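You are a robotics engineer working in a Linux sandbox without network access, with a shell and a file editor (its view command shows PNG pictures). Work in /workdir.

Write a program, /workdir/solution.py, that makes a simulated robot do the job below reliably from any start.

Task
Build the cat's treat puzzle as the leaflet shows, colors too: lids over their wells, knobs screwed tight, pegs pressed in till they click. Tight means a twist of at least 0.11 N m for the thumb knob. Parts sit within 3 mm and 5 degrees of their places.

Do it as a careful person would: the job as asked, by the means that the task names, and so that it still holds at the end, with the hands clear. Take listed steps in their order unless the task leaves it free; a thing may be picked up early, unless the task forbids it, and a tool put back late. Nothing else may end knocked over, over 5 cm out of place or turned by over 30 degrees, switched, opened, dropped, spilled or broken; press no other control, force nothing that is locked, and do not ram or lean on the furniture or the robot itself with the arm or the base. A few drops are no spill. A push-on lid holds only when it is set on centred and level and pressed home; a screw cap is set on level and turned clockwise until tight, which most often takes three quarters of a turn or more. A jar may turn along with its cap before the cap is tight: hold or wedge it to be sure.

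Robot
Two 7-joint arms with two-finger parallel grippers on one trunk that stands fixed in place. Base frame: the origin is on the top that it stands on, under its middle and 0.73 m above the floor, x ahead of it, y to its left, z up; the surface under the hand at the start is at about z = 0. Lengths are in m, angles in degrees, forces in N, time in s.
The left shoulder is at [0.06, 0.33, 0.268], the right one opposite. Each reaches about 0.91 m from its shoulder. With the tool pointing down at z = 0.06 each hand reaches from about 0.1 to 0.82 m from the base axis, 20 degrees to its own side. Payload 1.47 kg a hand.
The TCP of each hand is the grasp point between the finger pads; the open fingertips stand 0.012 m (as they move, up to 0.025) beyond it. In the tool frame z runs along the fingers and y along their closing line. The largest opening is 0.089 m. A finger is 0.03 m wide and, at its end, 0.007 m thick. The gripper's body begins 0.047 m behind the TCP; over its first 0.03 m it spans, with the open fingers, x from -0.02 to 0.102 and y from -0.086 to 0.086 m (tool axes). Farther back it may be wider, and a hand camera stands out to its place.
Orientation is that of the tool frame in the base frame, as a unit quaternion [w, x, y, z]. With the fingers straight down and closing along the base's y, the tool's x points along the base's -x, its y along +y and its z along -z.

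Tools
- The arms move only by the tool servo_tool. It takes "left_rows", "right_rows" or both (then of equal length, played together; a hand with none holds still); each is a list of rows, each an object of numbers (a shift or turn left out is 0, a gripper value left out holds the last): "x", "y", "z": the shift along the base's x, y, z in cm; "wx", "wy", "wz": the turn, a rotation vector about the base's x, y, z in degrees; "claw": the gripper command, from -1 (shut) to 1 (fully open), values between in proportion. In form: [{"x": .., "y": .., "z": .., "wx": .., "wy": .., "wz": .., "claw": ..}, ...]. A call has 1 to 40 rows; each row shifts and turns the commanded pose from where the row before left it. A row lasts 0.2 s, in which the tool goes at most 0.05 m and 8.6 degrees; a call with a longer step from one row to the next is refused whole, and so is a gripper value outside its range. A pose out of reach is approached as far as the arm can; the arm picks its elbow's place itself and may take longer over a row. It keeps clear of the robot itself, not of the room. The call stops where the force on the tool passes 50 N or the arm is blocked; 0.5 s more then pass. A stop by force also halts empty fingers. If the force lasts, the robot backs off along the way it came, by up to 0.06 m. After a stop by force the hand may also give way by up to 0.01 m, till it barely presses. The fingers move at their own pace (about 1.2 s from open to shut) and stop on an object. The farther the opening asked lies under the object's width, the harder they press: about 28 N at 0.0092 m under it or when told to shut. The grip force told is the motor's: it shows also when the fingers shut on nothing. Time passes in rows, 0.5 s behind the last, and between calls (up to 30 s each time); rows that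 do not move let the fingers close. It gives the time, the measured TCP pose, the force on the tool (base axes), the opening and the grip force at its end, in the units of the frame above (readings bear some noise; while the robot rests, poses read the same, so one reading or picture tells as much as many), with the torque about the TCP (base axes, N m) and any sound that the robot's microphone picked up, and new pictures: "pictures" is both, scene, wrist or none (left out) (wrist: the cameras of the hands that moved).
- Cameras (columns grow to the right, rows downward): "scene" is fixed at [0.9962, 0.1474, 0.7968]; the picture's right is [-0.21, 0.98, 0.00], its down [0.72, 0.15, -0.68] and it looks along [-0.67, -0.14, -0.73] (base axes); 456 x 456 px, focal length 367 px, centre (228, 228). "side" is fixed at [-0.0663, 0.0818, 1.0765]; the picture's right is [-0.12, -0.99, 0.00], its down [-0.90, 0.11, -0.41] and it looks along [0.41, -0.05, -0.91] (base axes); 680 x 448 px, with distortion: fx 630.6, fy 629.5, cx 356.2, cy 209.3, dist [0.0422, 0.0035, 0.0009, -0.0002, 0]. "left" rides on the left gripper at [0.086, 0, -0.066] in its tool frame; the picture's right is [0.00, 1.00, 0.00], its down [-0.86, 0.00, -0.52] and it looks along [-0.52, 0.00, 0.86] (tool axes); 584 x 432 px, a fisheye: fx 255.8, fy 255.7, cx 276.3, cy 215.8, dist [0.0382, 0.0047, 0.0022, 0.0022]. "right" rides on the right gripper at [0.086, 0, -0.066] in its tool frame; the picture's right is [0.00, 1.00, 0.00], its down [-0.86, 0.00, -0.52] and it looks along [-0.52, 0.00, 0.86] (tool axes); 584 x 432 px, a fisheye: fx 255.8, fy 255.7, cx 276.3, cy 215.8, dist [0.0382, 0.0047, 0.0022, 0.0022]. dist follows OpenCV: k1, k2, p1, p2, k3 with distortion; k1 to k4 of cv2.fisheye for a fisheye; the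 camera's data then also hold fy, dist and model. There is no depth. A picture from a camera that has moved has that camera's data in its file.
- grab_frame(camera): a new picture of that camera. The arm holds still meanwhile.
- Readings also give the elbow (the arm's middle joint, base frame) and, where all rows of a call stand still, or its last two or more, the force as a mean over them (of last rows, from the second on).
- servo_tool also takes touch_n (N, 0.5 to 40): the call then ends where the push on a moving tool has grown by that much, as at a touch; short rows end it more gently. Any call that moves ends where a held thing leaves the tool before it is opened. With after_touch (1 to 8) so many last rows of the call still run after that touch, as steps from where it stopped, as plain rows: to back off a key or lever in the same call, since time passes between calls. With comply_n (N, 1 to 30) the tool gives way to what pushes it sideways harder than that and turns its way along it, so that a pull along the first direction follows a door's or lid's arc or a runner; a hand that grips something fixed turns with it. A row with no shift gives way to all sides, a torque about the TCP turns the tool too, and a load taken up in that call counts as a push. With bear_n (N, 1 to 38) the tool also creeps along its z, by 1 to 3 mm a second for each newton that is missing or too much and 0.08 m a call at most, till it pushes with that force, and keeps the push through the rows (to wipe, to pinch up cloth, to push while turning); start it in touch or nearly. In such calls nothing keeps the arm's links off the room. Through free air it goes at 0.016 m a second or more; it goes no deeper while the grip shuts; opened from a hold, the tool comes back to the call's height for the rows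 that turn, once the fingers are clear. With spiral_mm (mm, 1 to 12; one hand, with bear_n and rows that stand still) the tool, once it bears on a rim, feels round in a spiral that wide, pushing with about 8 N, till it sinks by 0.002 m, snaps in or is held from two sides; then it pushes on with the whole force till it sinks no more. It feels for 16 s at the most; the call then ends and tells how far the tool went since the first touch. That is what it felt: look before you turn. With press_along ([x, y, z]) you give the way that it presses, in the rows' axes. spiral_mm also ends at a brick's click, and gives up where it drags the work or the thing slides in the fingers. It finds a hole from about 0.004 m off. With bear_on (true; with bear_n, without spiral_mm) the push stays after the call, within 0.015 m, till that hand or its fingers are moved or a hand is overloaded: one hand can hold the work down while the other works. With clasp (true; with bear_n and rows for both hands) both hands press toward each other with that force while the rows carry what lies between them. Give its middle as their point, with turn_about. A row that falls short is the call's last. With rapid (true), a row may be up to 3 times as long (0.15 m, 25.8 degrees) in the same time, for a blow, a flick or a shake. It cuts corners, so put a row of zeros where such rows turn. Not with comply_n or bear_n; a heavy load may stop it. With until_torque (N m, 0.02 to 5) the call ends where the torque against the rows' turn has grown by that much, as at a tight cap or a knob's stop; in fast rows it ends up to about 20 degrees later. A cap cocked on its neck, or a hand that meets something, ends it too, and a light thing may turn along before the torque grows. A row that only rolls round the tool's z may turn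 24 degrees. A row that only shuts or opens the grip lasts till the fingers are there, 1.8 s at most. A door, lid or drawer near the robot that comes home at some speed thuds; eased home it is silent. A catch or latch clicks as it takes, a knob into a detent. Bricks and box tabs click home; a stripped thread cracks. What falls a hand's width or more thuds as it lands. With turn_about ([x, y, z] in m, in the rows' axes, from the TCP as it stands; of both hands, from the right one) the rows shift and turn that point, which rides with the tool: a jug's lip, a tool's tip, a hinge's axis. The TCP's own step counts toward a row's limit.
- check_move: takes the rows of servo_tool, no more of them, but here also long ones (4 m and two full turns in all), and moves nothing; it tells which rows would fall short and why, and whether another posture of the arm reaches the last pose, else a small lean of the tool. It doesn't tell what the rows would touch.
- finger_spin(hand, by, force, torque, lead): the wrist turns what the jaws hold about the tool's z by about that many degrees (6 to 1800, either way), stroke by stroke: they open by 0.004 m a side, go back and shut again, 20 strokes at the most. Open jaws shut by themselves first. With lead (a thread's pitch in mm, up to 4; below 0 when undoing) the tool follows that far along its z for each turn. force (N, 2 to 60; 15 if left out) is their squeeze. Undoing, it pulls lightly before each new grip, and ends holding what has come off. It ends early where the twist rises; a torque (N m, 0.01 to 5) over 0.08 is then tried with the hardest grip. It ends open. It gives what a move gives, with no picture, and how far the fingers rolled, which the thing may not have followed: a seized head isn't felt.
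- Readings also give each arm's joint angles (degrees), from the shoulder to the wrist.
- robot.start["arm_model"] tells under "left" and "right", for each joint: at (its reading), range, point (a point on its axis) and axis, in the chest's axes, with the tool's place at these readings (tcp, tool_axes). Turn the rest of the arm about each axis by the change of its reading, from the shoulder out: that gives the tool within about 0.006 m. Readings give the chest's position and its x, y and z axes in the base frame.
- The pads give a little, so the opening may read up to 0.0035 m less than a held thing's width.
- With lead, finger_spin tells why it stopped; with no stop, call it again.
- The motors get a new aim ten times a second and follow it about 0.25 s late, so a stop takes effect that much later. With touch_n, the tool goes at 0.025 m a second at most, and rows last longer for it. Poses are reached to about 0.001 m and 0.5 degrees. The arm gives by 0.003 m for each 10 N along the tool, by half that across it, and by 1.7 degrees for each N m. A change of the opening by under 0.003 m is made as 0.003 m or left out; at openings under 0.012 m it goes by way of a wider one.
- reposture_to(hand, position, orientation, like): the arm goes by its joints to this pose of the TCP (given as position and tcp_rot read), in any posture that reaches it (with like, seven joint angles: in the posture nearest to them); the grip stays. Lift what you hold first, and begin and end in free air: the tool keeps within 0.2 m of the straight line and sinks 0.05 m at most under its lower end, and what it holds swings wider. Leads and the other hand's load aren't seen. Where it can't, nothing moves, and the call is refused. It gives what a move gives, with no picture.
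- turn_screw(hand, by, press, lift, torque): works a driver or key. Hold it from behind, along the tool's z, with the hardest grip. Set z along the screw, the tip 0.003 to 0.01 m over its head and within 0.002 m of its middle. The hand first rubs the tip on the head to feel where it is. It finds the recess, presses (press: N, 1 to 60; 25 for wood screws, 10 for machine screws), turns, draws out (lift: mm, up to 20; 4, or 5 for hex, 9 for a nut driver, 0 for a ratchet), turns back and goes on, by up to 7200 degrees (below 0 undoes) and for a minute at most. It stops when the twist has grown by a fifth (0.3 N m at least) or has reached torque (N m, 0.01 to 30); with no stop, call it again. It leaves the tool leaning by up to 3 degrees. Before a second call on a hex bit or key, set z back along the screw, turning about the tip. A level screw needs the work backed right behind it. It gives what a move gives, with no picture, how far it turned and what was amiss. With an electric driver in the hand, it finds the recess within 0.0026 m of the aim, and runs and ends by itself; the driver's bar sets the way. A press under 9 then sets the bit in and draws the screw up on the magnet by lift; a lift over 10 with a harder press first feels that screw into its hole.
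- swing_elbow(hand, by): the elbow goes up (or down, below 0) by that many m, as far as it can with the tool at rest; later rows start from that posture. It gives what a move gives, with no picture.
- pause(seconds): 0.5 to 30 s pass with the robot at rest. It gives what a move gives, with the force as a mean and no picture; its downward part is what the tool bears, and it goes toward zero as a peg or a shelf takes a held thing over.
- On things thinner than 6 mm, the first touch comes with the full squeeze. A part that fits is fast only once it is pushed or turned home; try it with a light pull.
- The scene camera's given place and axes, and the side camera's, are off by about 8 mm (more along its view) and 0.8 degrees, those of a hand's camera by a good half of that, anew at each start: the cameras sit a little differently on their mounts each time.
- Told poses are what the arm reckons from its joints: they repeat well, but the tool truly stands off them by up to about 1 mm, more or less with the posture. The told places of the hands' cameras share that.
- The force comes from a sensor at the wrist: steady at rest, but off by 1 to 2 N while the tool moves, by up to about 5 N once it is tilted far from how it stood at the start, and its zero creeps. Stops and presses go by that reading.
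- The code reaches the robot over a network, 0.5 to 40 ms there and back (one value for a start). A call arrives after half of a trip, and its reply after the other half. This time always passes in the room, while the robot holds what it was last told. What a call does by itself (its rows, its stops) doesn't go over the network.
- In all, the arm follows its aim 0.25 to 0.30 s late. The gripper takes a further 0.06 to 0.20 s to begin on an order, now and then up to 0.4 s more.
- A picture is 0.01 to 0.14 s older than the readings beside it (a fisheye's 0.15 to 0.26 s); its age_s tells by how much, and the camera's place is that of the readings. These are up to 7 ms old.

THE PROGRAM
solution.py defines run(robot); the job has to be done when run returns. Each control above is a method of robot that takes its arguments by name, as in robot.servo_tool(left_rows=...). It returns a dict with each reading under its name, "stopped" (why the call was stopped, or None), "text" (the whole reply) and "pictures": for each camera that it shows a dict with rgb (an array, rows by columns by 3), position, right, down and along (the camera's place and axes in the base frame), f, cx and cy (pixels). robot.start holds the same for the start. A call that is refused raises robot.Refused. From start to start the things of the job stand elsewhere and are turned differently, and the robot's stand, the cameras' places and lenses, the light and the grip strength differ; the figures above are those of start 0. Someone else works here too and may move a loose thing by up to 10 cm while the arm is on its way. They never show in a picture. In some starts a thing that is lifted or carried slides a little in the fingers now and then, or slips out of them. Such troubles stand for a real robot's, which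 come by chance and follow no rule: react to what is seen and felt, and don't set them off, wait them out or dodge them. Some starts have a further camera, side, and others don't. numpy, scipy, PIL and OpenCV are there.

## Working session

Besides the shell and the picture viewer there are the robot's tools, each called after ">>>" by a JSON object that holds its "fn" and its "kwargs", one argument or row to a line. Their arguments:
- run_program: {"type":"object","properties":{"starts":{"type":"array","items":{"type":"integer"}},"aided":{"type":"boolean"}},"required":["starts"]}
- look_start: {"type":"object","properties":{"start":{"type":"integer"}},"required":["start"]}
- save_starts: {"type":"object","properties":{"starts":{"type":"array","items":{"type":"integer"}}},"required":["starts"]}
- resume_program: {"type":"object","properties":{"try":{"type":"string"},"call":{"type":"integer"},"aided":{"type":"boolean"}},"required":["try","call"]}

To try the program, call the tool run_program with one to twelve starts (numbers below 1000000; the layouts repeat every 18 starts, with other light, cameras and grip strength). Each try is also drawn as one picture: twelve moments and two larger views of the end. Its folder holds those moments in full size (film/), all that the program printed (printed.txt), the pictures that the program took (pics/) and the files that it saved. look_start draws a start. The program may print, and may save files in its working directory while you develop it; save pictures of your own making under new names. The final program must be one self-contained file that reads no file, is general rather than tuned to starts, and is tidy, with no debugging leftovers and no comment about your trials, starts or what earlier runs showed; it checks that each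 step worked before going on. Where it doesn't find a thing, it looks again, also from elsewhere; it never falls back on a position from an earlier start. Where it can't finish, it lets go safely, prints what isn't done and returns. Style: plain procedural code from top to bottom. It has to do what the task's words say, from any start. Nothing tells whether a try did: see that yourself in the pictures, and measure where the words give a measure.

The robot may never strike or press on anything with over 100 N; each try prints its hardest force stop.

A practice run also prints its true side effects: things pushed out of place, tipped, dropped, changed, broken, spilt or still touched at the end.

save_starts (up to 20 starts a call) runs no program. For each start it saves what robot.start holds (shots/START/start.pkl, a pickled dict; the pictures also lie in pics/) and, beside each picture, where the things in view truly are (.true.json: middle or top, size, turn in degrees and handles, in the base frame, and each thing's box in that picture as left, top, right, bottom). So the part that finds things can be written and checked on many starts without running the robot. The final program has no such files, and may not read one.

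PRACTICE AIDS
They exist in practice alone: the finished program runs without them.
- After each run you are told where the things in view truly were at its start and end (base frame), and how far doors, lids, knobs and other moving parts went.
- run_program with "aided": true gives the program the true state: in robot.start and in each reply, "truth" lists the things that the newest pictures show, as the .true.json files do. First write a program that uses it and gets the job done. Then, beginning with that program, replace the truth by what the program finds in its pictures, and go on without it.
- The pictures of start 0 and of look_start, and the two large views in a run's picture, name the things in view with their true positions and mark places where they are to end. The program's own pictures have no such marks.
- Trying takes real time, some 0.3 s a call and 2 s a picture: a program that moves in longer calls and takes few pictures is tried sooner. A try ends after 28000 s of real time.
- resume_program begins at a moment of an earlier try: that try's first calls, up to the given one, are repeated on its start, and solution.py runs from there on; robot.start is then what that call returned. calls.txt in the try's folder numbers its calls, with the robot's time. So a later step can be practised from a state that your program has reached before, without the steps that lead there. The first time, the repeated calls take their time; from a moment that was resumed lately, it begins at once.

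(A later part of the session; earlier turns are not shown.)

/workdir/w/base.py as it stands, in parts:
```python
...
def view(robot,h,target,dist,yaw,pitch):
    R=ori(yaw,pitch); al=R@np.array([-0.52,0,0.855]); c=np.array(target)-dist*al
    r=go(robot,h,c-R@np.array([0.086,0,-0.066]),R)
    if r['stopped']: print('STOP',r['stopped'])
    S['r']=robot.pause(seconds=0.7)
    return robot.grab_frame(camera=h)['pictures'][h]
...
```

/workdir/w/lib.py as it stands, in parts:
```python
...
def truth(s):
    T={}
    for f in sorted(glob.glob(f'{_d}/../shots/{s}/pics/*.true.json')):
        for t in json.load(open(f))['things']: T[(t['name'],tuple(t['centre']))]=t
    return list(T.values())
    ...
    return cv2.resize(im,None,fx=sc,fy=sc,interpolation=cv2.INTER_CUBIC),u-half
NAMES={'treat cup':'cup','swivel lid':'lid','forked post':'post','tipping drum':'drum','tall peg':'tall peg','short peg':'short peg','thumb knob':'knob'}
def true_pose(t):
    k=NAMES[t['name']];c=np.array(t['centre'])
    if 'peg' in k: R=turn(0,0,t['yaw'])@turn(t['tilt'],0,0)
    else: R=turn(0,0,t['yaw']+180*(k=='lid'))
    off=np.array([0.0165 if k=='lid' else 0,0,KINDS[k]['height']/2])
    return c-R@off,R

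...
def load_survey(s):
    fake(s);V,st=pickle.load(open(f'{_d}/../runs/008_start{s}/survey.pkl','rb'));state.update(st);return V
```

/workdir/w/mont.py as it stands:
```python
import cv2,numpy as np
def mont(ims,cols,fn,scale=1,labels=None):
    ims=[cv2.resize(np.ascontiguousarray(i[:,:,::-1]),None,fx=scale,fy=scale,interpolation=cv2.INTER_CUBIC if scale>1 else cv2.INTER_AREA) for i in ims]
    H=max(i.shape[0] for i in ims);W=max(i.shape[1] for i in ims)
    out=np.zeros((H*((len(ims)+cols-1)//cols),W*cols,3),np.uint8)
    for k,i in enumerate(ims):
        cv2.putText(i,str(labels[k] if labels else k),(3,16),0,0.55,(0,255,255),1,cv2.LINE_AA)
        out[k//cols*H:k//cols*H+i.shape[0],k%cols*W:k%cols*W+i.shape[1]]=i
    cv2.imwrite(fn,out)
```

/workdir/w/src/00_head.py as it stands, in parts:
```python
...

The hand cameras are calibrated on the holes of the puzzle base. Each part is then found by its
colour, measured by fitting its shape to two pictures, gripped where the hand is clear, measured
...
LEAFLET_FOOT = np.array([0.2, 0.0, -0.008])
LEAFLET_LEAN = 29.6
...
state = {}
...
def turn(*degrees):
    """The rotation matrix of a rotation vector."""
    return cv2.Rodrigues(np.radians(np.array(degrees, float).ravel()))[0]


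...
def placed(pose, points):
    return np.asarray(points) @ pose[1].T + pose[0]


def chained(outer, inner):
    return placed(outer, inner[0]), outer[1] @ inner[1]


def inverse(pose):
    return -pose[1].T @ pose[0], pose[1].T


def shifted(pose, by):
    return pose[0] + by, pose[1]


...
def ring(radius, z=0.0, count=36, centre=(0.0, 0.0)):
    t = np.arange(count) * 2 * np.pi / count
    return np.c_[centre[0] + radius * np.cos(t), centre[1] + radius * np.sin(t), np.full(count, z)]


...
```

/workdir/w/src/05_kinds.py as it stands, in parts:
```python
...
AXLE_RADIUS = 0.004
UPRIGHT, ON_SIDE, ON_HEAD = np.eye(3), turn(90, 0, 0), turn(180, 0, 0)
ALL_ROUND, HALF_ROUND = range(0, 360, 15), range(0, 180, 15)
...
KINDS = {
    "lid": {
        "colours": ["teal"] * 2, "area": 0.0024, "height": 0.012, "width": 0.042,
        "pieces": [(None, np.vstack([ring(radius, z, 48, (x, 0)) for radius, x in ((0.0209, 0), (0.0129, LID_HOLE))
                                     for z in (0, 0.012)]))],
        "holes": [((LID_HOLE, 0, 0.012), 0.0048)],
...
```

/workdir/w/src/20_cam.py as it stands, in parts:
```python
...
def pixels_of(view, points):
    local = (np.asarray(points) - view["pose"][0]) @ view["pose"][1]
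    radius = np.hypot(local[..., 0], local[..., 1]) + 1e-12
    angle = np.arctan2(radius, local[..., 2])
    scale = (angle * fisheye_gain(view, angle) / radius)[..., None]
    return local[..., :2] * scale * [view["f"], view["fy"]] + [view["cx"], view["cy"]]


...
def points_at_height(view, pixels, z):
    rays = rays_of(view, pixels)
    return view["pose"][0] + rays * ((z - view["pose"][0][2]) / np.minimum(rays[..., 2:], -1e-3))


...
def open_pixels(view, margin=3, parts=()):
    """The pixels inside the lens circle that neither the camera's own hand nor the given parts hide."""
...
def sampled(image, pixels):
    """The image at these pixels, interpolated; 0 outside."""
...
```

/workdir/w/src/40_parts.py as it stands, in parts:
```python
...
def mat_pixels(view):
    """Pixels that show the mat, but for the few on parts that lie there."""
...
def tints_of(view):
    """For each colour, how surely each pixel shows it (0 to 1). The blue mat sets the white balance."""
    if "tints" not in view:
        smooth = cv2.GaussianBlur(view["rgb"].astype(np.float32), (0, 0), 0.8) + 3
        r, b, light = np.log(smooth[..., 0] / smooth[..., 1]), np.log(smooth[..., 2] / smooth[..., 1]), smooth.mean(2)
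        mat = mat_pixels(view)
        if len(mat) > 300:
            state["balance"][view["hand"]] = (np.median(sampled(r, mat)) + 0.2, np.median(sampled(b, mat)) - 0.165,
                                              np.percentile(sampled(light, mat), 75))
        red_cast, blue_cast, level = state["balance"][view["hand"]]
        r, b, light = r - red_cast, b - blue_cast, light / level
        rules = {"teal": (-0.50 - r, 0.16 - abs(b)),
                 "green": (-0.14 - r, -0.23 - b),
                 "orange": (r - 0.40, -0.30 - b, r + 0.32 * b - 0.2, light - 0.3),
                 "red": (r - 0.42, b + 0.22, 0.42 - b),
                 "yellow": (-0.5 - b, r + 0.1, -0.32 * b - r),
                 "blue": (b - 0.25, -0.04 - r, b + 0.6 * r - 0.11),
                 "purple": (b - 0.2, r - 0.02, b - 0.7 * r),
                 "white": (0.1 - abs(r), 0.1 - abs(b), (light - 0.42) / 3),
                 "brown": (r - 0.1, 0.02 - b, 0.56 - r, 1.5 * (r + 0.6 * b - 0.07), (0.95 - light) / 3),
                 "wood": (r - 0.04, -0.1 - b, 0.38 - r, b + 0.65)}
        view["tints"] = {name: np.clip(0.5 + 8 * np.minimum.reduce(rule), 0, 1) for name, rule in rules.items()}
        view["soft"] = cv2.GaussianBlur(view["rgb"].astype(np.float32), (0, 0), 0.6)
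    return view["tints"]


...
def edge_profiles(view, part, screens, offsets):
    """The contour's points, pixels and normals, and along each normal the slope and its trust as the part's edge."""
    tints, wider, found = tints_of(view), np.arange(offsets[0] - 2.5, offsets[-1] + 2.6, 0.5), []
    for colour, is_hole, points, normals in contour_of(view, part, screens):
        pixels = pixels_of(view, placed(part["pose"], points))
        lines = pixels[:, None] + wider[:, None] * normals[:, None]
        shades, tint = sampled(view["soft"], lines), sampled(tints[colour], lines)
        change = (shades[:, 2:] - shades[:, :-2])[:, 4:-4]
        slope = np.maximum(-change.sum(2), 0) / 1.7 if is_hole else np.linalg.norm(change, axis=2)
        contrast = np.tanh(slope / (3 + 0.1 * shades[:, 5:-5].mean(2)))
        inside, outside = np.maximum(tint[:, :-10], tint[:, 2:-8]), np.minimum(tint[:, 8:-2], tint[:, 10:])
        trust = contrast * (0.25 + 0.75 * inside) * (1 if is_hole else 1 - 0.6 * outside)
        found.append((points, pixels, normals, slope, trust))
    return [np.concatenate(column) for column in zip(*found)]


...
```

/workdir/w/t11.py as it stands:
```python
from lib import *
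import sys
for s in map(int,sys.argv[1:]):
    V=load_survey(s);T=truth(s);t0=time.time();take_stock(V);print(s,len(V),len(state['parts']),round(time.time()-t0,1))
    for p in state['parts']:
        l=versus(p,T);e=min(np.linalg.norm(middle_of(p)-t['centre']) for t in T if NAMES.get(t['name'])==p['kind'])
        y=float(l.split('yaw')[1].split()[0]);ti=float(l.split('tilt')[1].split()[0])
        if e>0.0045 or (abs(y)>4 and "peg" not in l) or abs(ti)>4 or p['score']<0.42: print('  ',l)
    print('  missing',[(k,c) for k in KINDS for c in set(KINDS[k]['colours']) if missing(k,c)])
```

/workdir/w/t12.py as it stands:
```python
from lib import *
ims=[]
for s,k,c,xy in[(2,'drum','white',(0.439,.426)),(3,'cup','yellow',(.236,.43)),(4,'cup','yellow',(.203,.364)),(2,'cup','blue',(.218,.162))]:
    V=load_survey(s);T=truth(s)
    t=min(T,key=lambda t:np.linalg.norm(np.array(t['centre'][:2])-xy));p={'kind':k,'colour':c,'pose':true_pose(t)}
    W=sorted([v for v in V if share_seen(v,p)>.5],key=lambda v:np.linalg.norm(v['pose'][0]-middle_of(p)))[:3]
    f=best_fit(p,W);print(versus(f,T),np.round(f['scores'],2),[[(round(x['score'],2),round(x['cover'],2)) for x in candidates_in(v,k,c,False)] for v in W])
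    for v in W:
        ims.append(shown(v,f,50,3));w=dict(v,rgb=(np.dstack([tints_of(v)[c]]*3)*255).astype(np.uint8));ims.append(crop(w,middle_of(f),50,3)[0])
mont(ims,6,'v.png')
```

```bash
cd /workdir/w; cat > t14.py <<'E'
from lib import *
import matplotlib; matplotlib.use('Agg'); import matplotlib.pyplot as plt
fig,A=plt.subplots(1,2,figsize=(16,8))
for s in (1,2,3,4,6,12,17):
    V=load_survey(s);T=truth(s);take=[t for t in T if t['name']=='treat cup' and t['tilt']<1]
    for v in V:
        tints_of(v);rc,bc,lv=state['balance'][v['hand']];sm=cv2.GaussianBlur(v['rgb'].astype(np.float32),(0,0),.8)+3
        def put(P,col):
            px=pixels_of(v,P);px=px[sampled(open_pixels(v),px)>.9];c=sampled(sm,px)
            if len(c): A[0].plot(np.log(c[:,0]/c[:,1])-rc,np.log(c[:,2]/c[:,1])-bc,'.',ms=2,c=col);A[1].plot(c.mean(1)/lv,np.log(c[:,2]/c[:,1])-bc,'.',ms=2,c=col)
        put(placed(state['base'],np.c_[np.linspace(-.09,.09,30),np.full(30,.142),np.zeros(30)]),'brown')
        put(placed(state['board'],np.c_[np.full(30,-.2),np.linspace(-.3,.3,30),np.full(30,-.009)]),'orange')
        m=mat_pixels(v)[::25];put(points_at_height(v,m,.009),'gray')
        for t in take:
            p=shifted(true_pose(t),state['base'][0]-[x for x in T if x['name']=='puzzle base'][0]['centre'])
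            if np.linalg.norm(p[0]-v['pose'][0])>.3: continue
            col=max(KINDS['cup']['colours'],key=lambda c:sampled(v['tints'][c],pixels_of(v,placed(p,ring(0.014,0.03)))).mean())
            put(placed(p,ring(.0197,.0378)),{'yellow':'y'}.get(col,col))
A[0].grid();A[1].grid();A[0].set_xlim(-.5,1.2);A[0].set_ylim(-1.2,.8);A[1].set_ylim(-1.2,.8);plt.tight_layout();plt.savefig('v.png')
E
python3 t14.py
```

```text
Traceback (most recent call last):
  File "/workdir/w/t14.py", line 2, in <module>
    import matplotlib; matplotlib.use('Agg'); import matplotlib.pyplot as plt
    ^^^^^^^^^^^^^^^^^
ModuleNotFoundError: No module named 'matplotlib'
```

View /workdir/w/v.png

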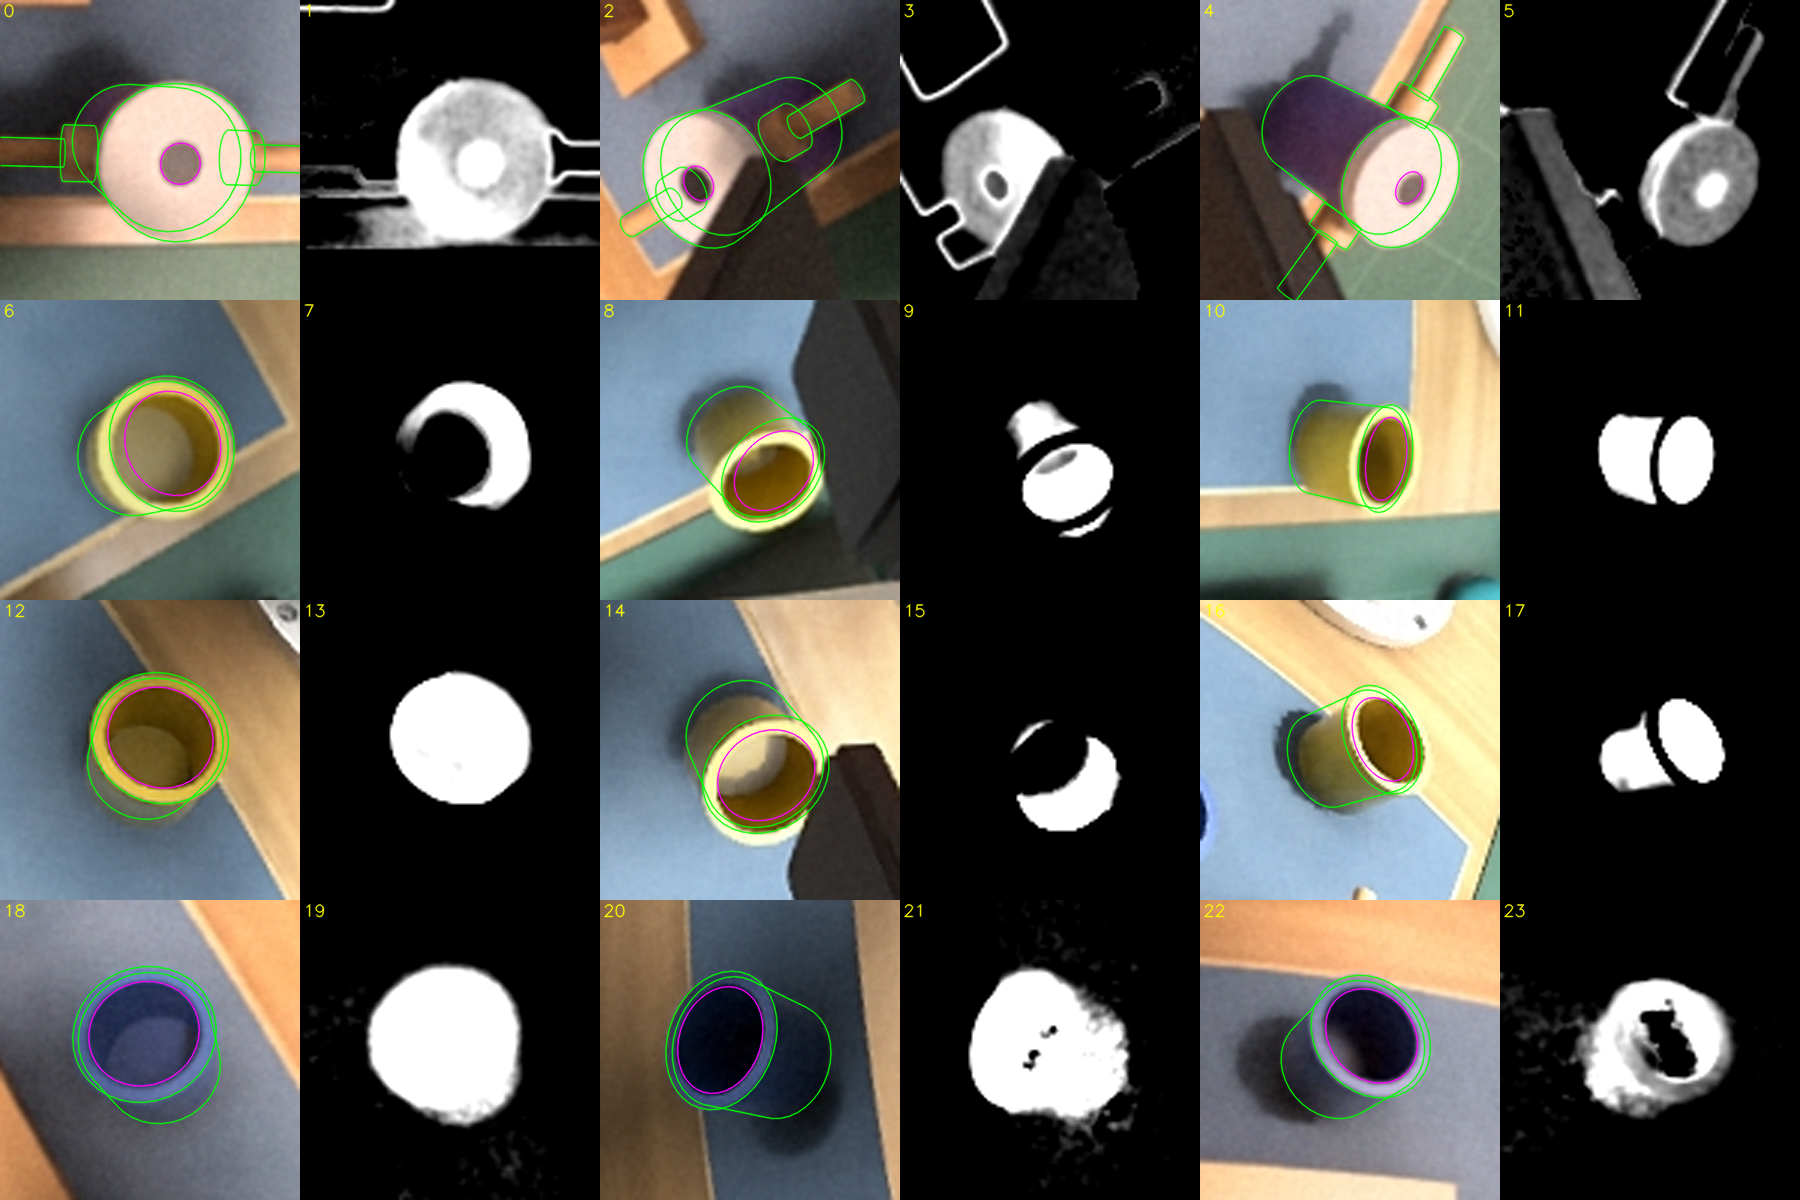

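```bash
cd /workdir/w; python3 - <<'E'
s=open('t14.py').read()
s=s.replace("import matplotlib; matplotlib.use('Agg'); import matplotlib.pyplot as plt\nfig,A=plt.subplots(1,2,figsize=(16,8))","""im=np.full((800,1500,3),255,np.uint8);C={'brown':(20,60,120),'orange':(0,140,255),'gray':(128,128,128),'y':(0,200,0),'red':(0,0,255),'blue':(255,0,0)}
def dots(x,y,col):
    for a,b in zip(x,y): cv2.circle(im,(int(a),int(320-b*400)),1,C[col],-1)
for b in np.arange(-1.2,.81,.2): cv2.line(im,(0,int(320-b*400)),(1500,int(320-b*400)),(220,220,220));cv2.putText(im,f'{b:.1f}',(0,int(320-b*400)),0,.4,0)
for r in np.arange(-.4,1.21,.2): cv2.line(im,(int(220+r*400),0),(int(220+r*400),800),(220,220,220));cv2.putText(im,f'{r:.1f}',(int(220+r*400),790),0,.4,0)
for l in np.arange(0,2.6,.25): cv2.line(im,(int(800+l*280),0),(int(800+l*280),800),(220,220,220));cv2.putText(im,f'{l:.2f}',(int(800+l*280),790),0,.4,0)""")
a=s.index("if len(c): A[0]");b=s.index("\n",a)
s=s[:a]+"bb=np.log(c[:,2]/c[:,1])-bc;dots(220+400*(np.log(c[:,0]/c[:,1])-rc),bb,col);dots(800+280*c.mean(1)/lv,bb,col)"+s[b:]
s=s[:s.index("A[0].grid")]+"cv2.imwrite('v.png',im)\n"
open('t14.py','w').write(s)
E
python3 t14.py
```

```text
(no output)
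```

View /workdir/w/v.png

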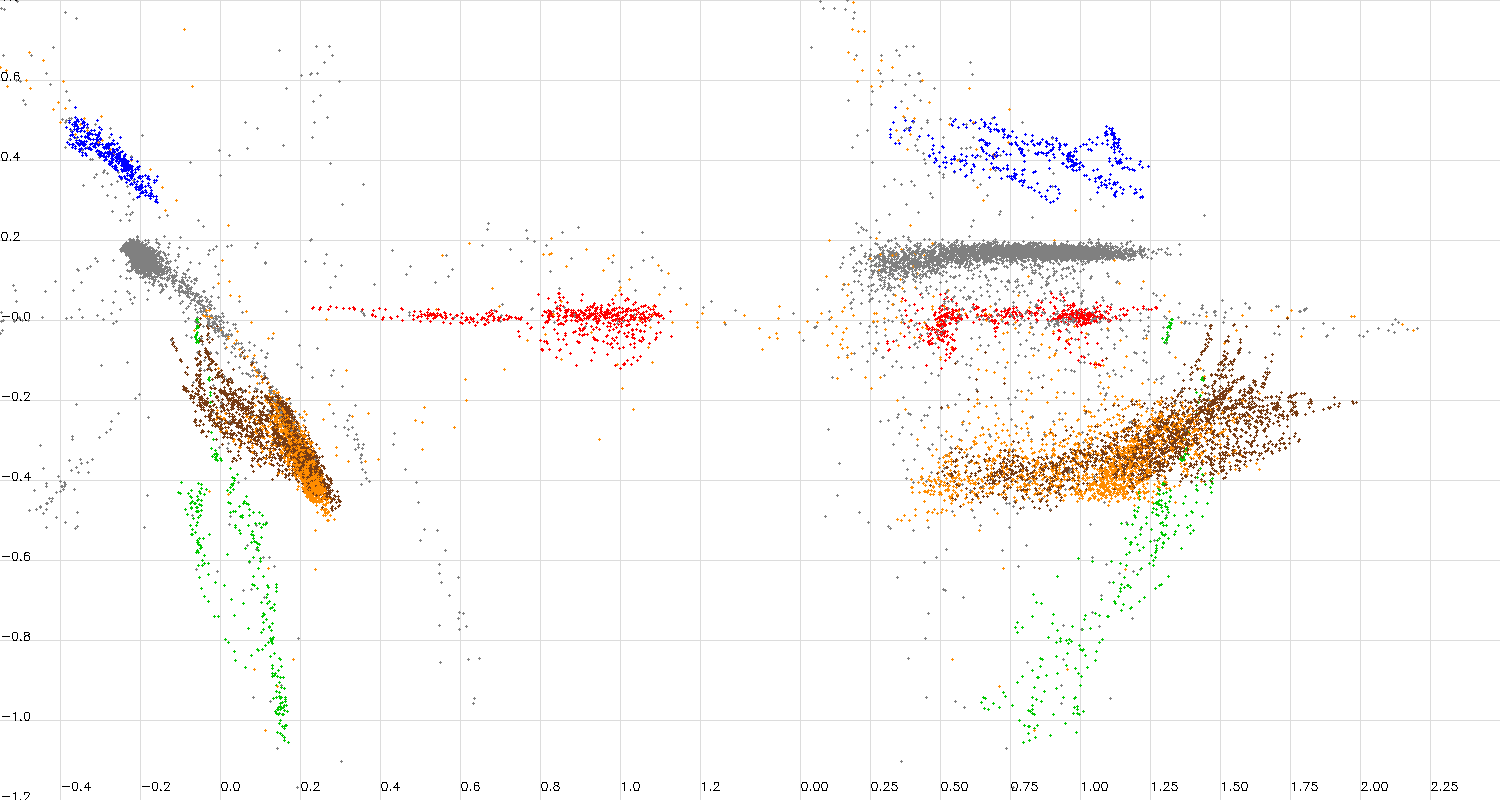

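```bash
cd /workdir/w; python3 - <<'E'
s=open('src/40_parts.py').read()
s=s.replace('"yellow": (-0.5 - b, r + 0.1, -0.32 * b - r),','"yellow": (-0.33 - r - b, r + 0.16, 0.02 - 0.32 * b - r, -0.28 - b),')
s=s.replace('''        view["soft"] =''','''        view["glare"] = np.clip((smooth.max(2) - 235) / 25, 0, 0.8)
        view["soft"] =''')
s=s.replace('''        shades, tint = sampled(view["soft"], lines), sampled(tints[colour], lines)
''','''        shades = sampled(view["soft"], lines)
        tint = np.maximum(sampled(tints[colour], lines), sampled(view["glare"], lines) * (colour in GLOSSY))
''')
open('src/40_parts.py','w').write(s)
s=open('src/05_kinds.py').read()
s=s.replace("UPRIGHT, ON_SIDE",'GLOSSY = ("red", "yellow", "wood")\nUPRIGHT, ON_SIDE',1)
open('src/05_kinds.py','w').write(s)
E
python3 t11.py 1 2 3 4 > o1 & python3 t11.py 6 12 17 > o2; wait; cat o1 o2; python3 t12.py
```

```text
1 14 14 16.5
  missing []
2 14 14 13.4
   lid       teal   at [ 0.374 -0.351  0.015] err [1.3 2.2 0.9] yaw 1.0 tilt 6.2 score 0.73 cover 0.00
  missing []
3 14 14 13.6
   short peg orange at [ 0.559 -0.325  0.009] err [ 0.7 -1.4 -2.5] yaw 89.4 tilt 4.3 score 0.54 cover 0.00
  missing []
4 14 14 17.3
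  missing []
6 14 14 16.6
  missing []
12 14 14 17.3
   knob      white  at [ 0.251 -0.157  0.019] err [1.7 1.  0.8] yaw 0.0 tilt 5.5 score 0.72 cover 0.00
  missing []
17 14 14 15.4
   knob      white  at [ 0.299 -0.372  0.019] err [0.8 0.5 0.9] yaw 0.0 tilt 5.2 score 0.72 cover 0.00
  missing []
drum      white  at [0.439 0.426 0.045] err [ 0.5  1.3 -0.1] yaw -0.2 tilt 0.3 score 0.62 cover 0.00 [0.61 0.59 0.57] [[(0.61, np.float64(0.83))], [(0.61, np.float64(0.77)), (0.22, np.float64(0.61))], [(0.59, np.float64(0.48)), (0.58, np.float64(0.48))]]
cup       yellow at [0.236 0.43  0.028] err [ 0.2 -0.6  1.5] yaw 0.0 tilt 2.2 score 0.60 cover 0.00 [0.65 0.48 0.52] [[(0.65, np.float64(0.61))], [(0.48, np.float64(0.66))], [(0.52, np.float64(0.77))]]
cup       yellow at [0.203 0.364 0.028] err [-1.9  0.3  1.5] yaw 0.0 tilt 1.5 score 0.54 cover 0.00 [0.61 0.45 0.42] [[(0.58, np.float64(0.79))], [(0.44, np.float64(0.32))], [(0.38, np.float64(0.66))]]
cup       blue   at [0.218 0.162 0.028] err [0.5 1.7 1.1] yaw 0.0 tilt 1.3 score 0.57 cover 0.00 [0.52 0.62 0.5 ] [[(0.54, np.float64(0.93))], [(0.62, np.float64(0.87))], [(0.5, np.float64(0.66))]]
```

```bash
cd /workdir/w; cat > t15.py <<'E'
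from lib import *
ims=[]
for s in (1,2,3,4,6,12,17):
    load_survey(s);v=pickle.load(open(f'../runs/008_start{s}/leaflet.pkl','rb'))
    if v is None: print(s,None);continue
    P=chained(state['board'],(LEAFLET_FOOT,turn(0,LEAFLET_LEAN,0)))
    Z,Y=np.meshgrid(np.arange(.11,-.01,-.0004),np.arange(-.03,-.18,-.0004),indexing='ij')
    im=sampled(v['rgb'],pixels_of(v,placed(P,np.stack([Y*0,Y,Z],-1)))).astype(np.uint8);im[::25,::3]=(255,0,255);im[::3,::25]=(255,0,255);ims.append(im)
    print(s,placed(inverse(P),v['pose'][0]))
ims.append(cv2.resize(v['rgb'],(375,300)))
mont(ims,4,'v.png',1.2)
E
python3 t15.py
```

```text
1 [-0.1134 -0.1176  0.239 ]
2 [-0.1284 -0.1077  0.2413]
3 [-0.122  -0.1043  0.239 ]
4 [-0.1101 -0.0875  0.2376]
6 [-0.1748 -0.0969  0.1915]
12 [-0.1202 -0.1069  0.2344]
17 [-0.1799 -0.0949  0.1984]
```

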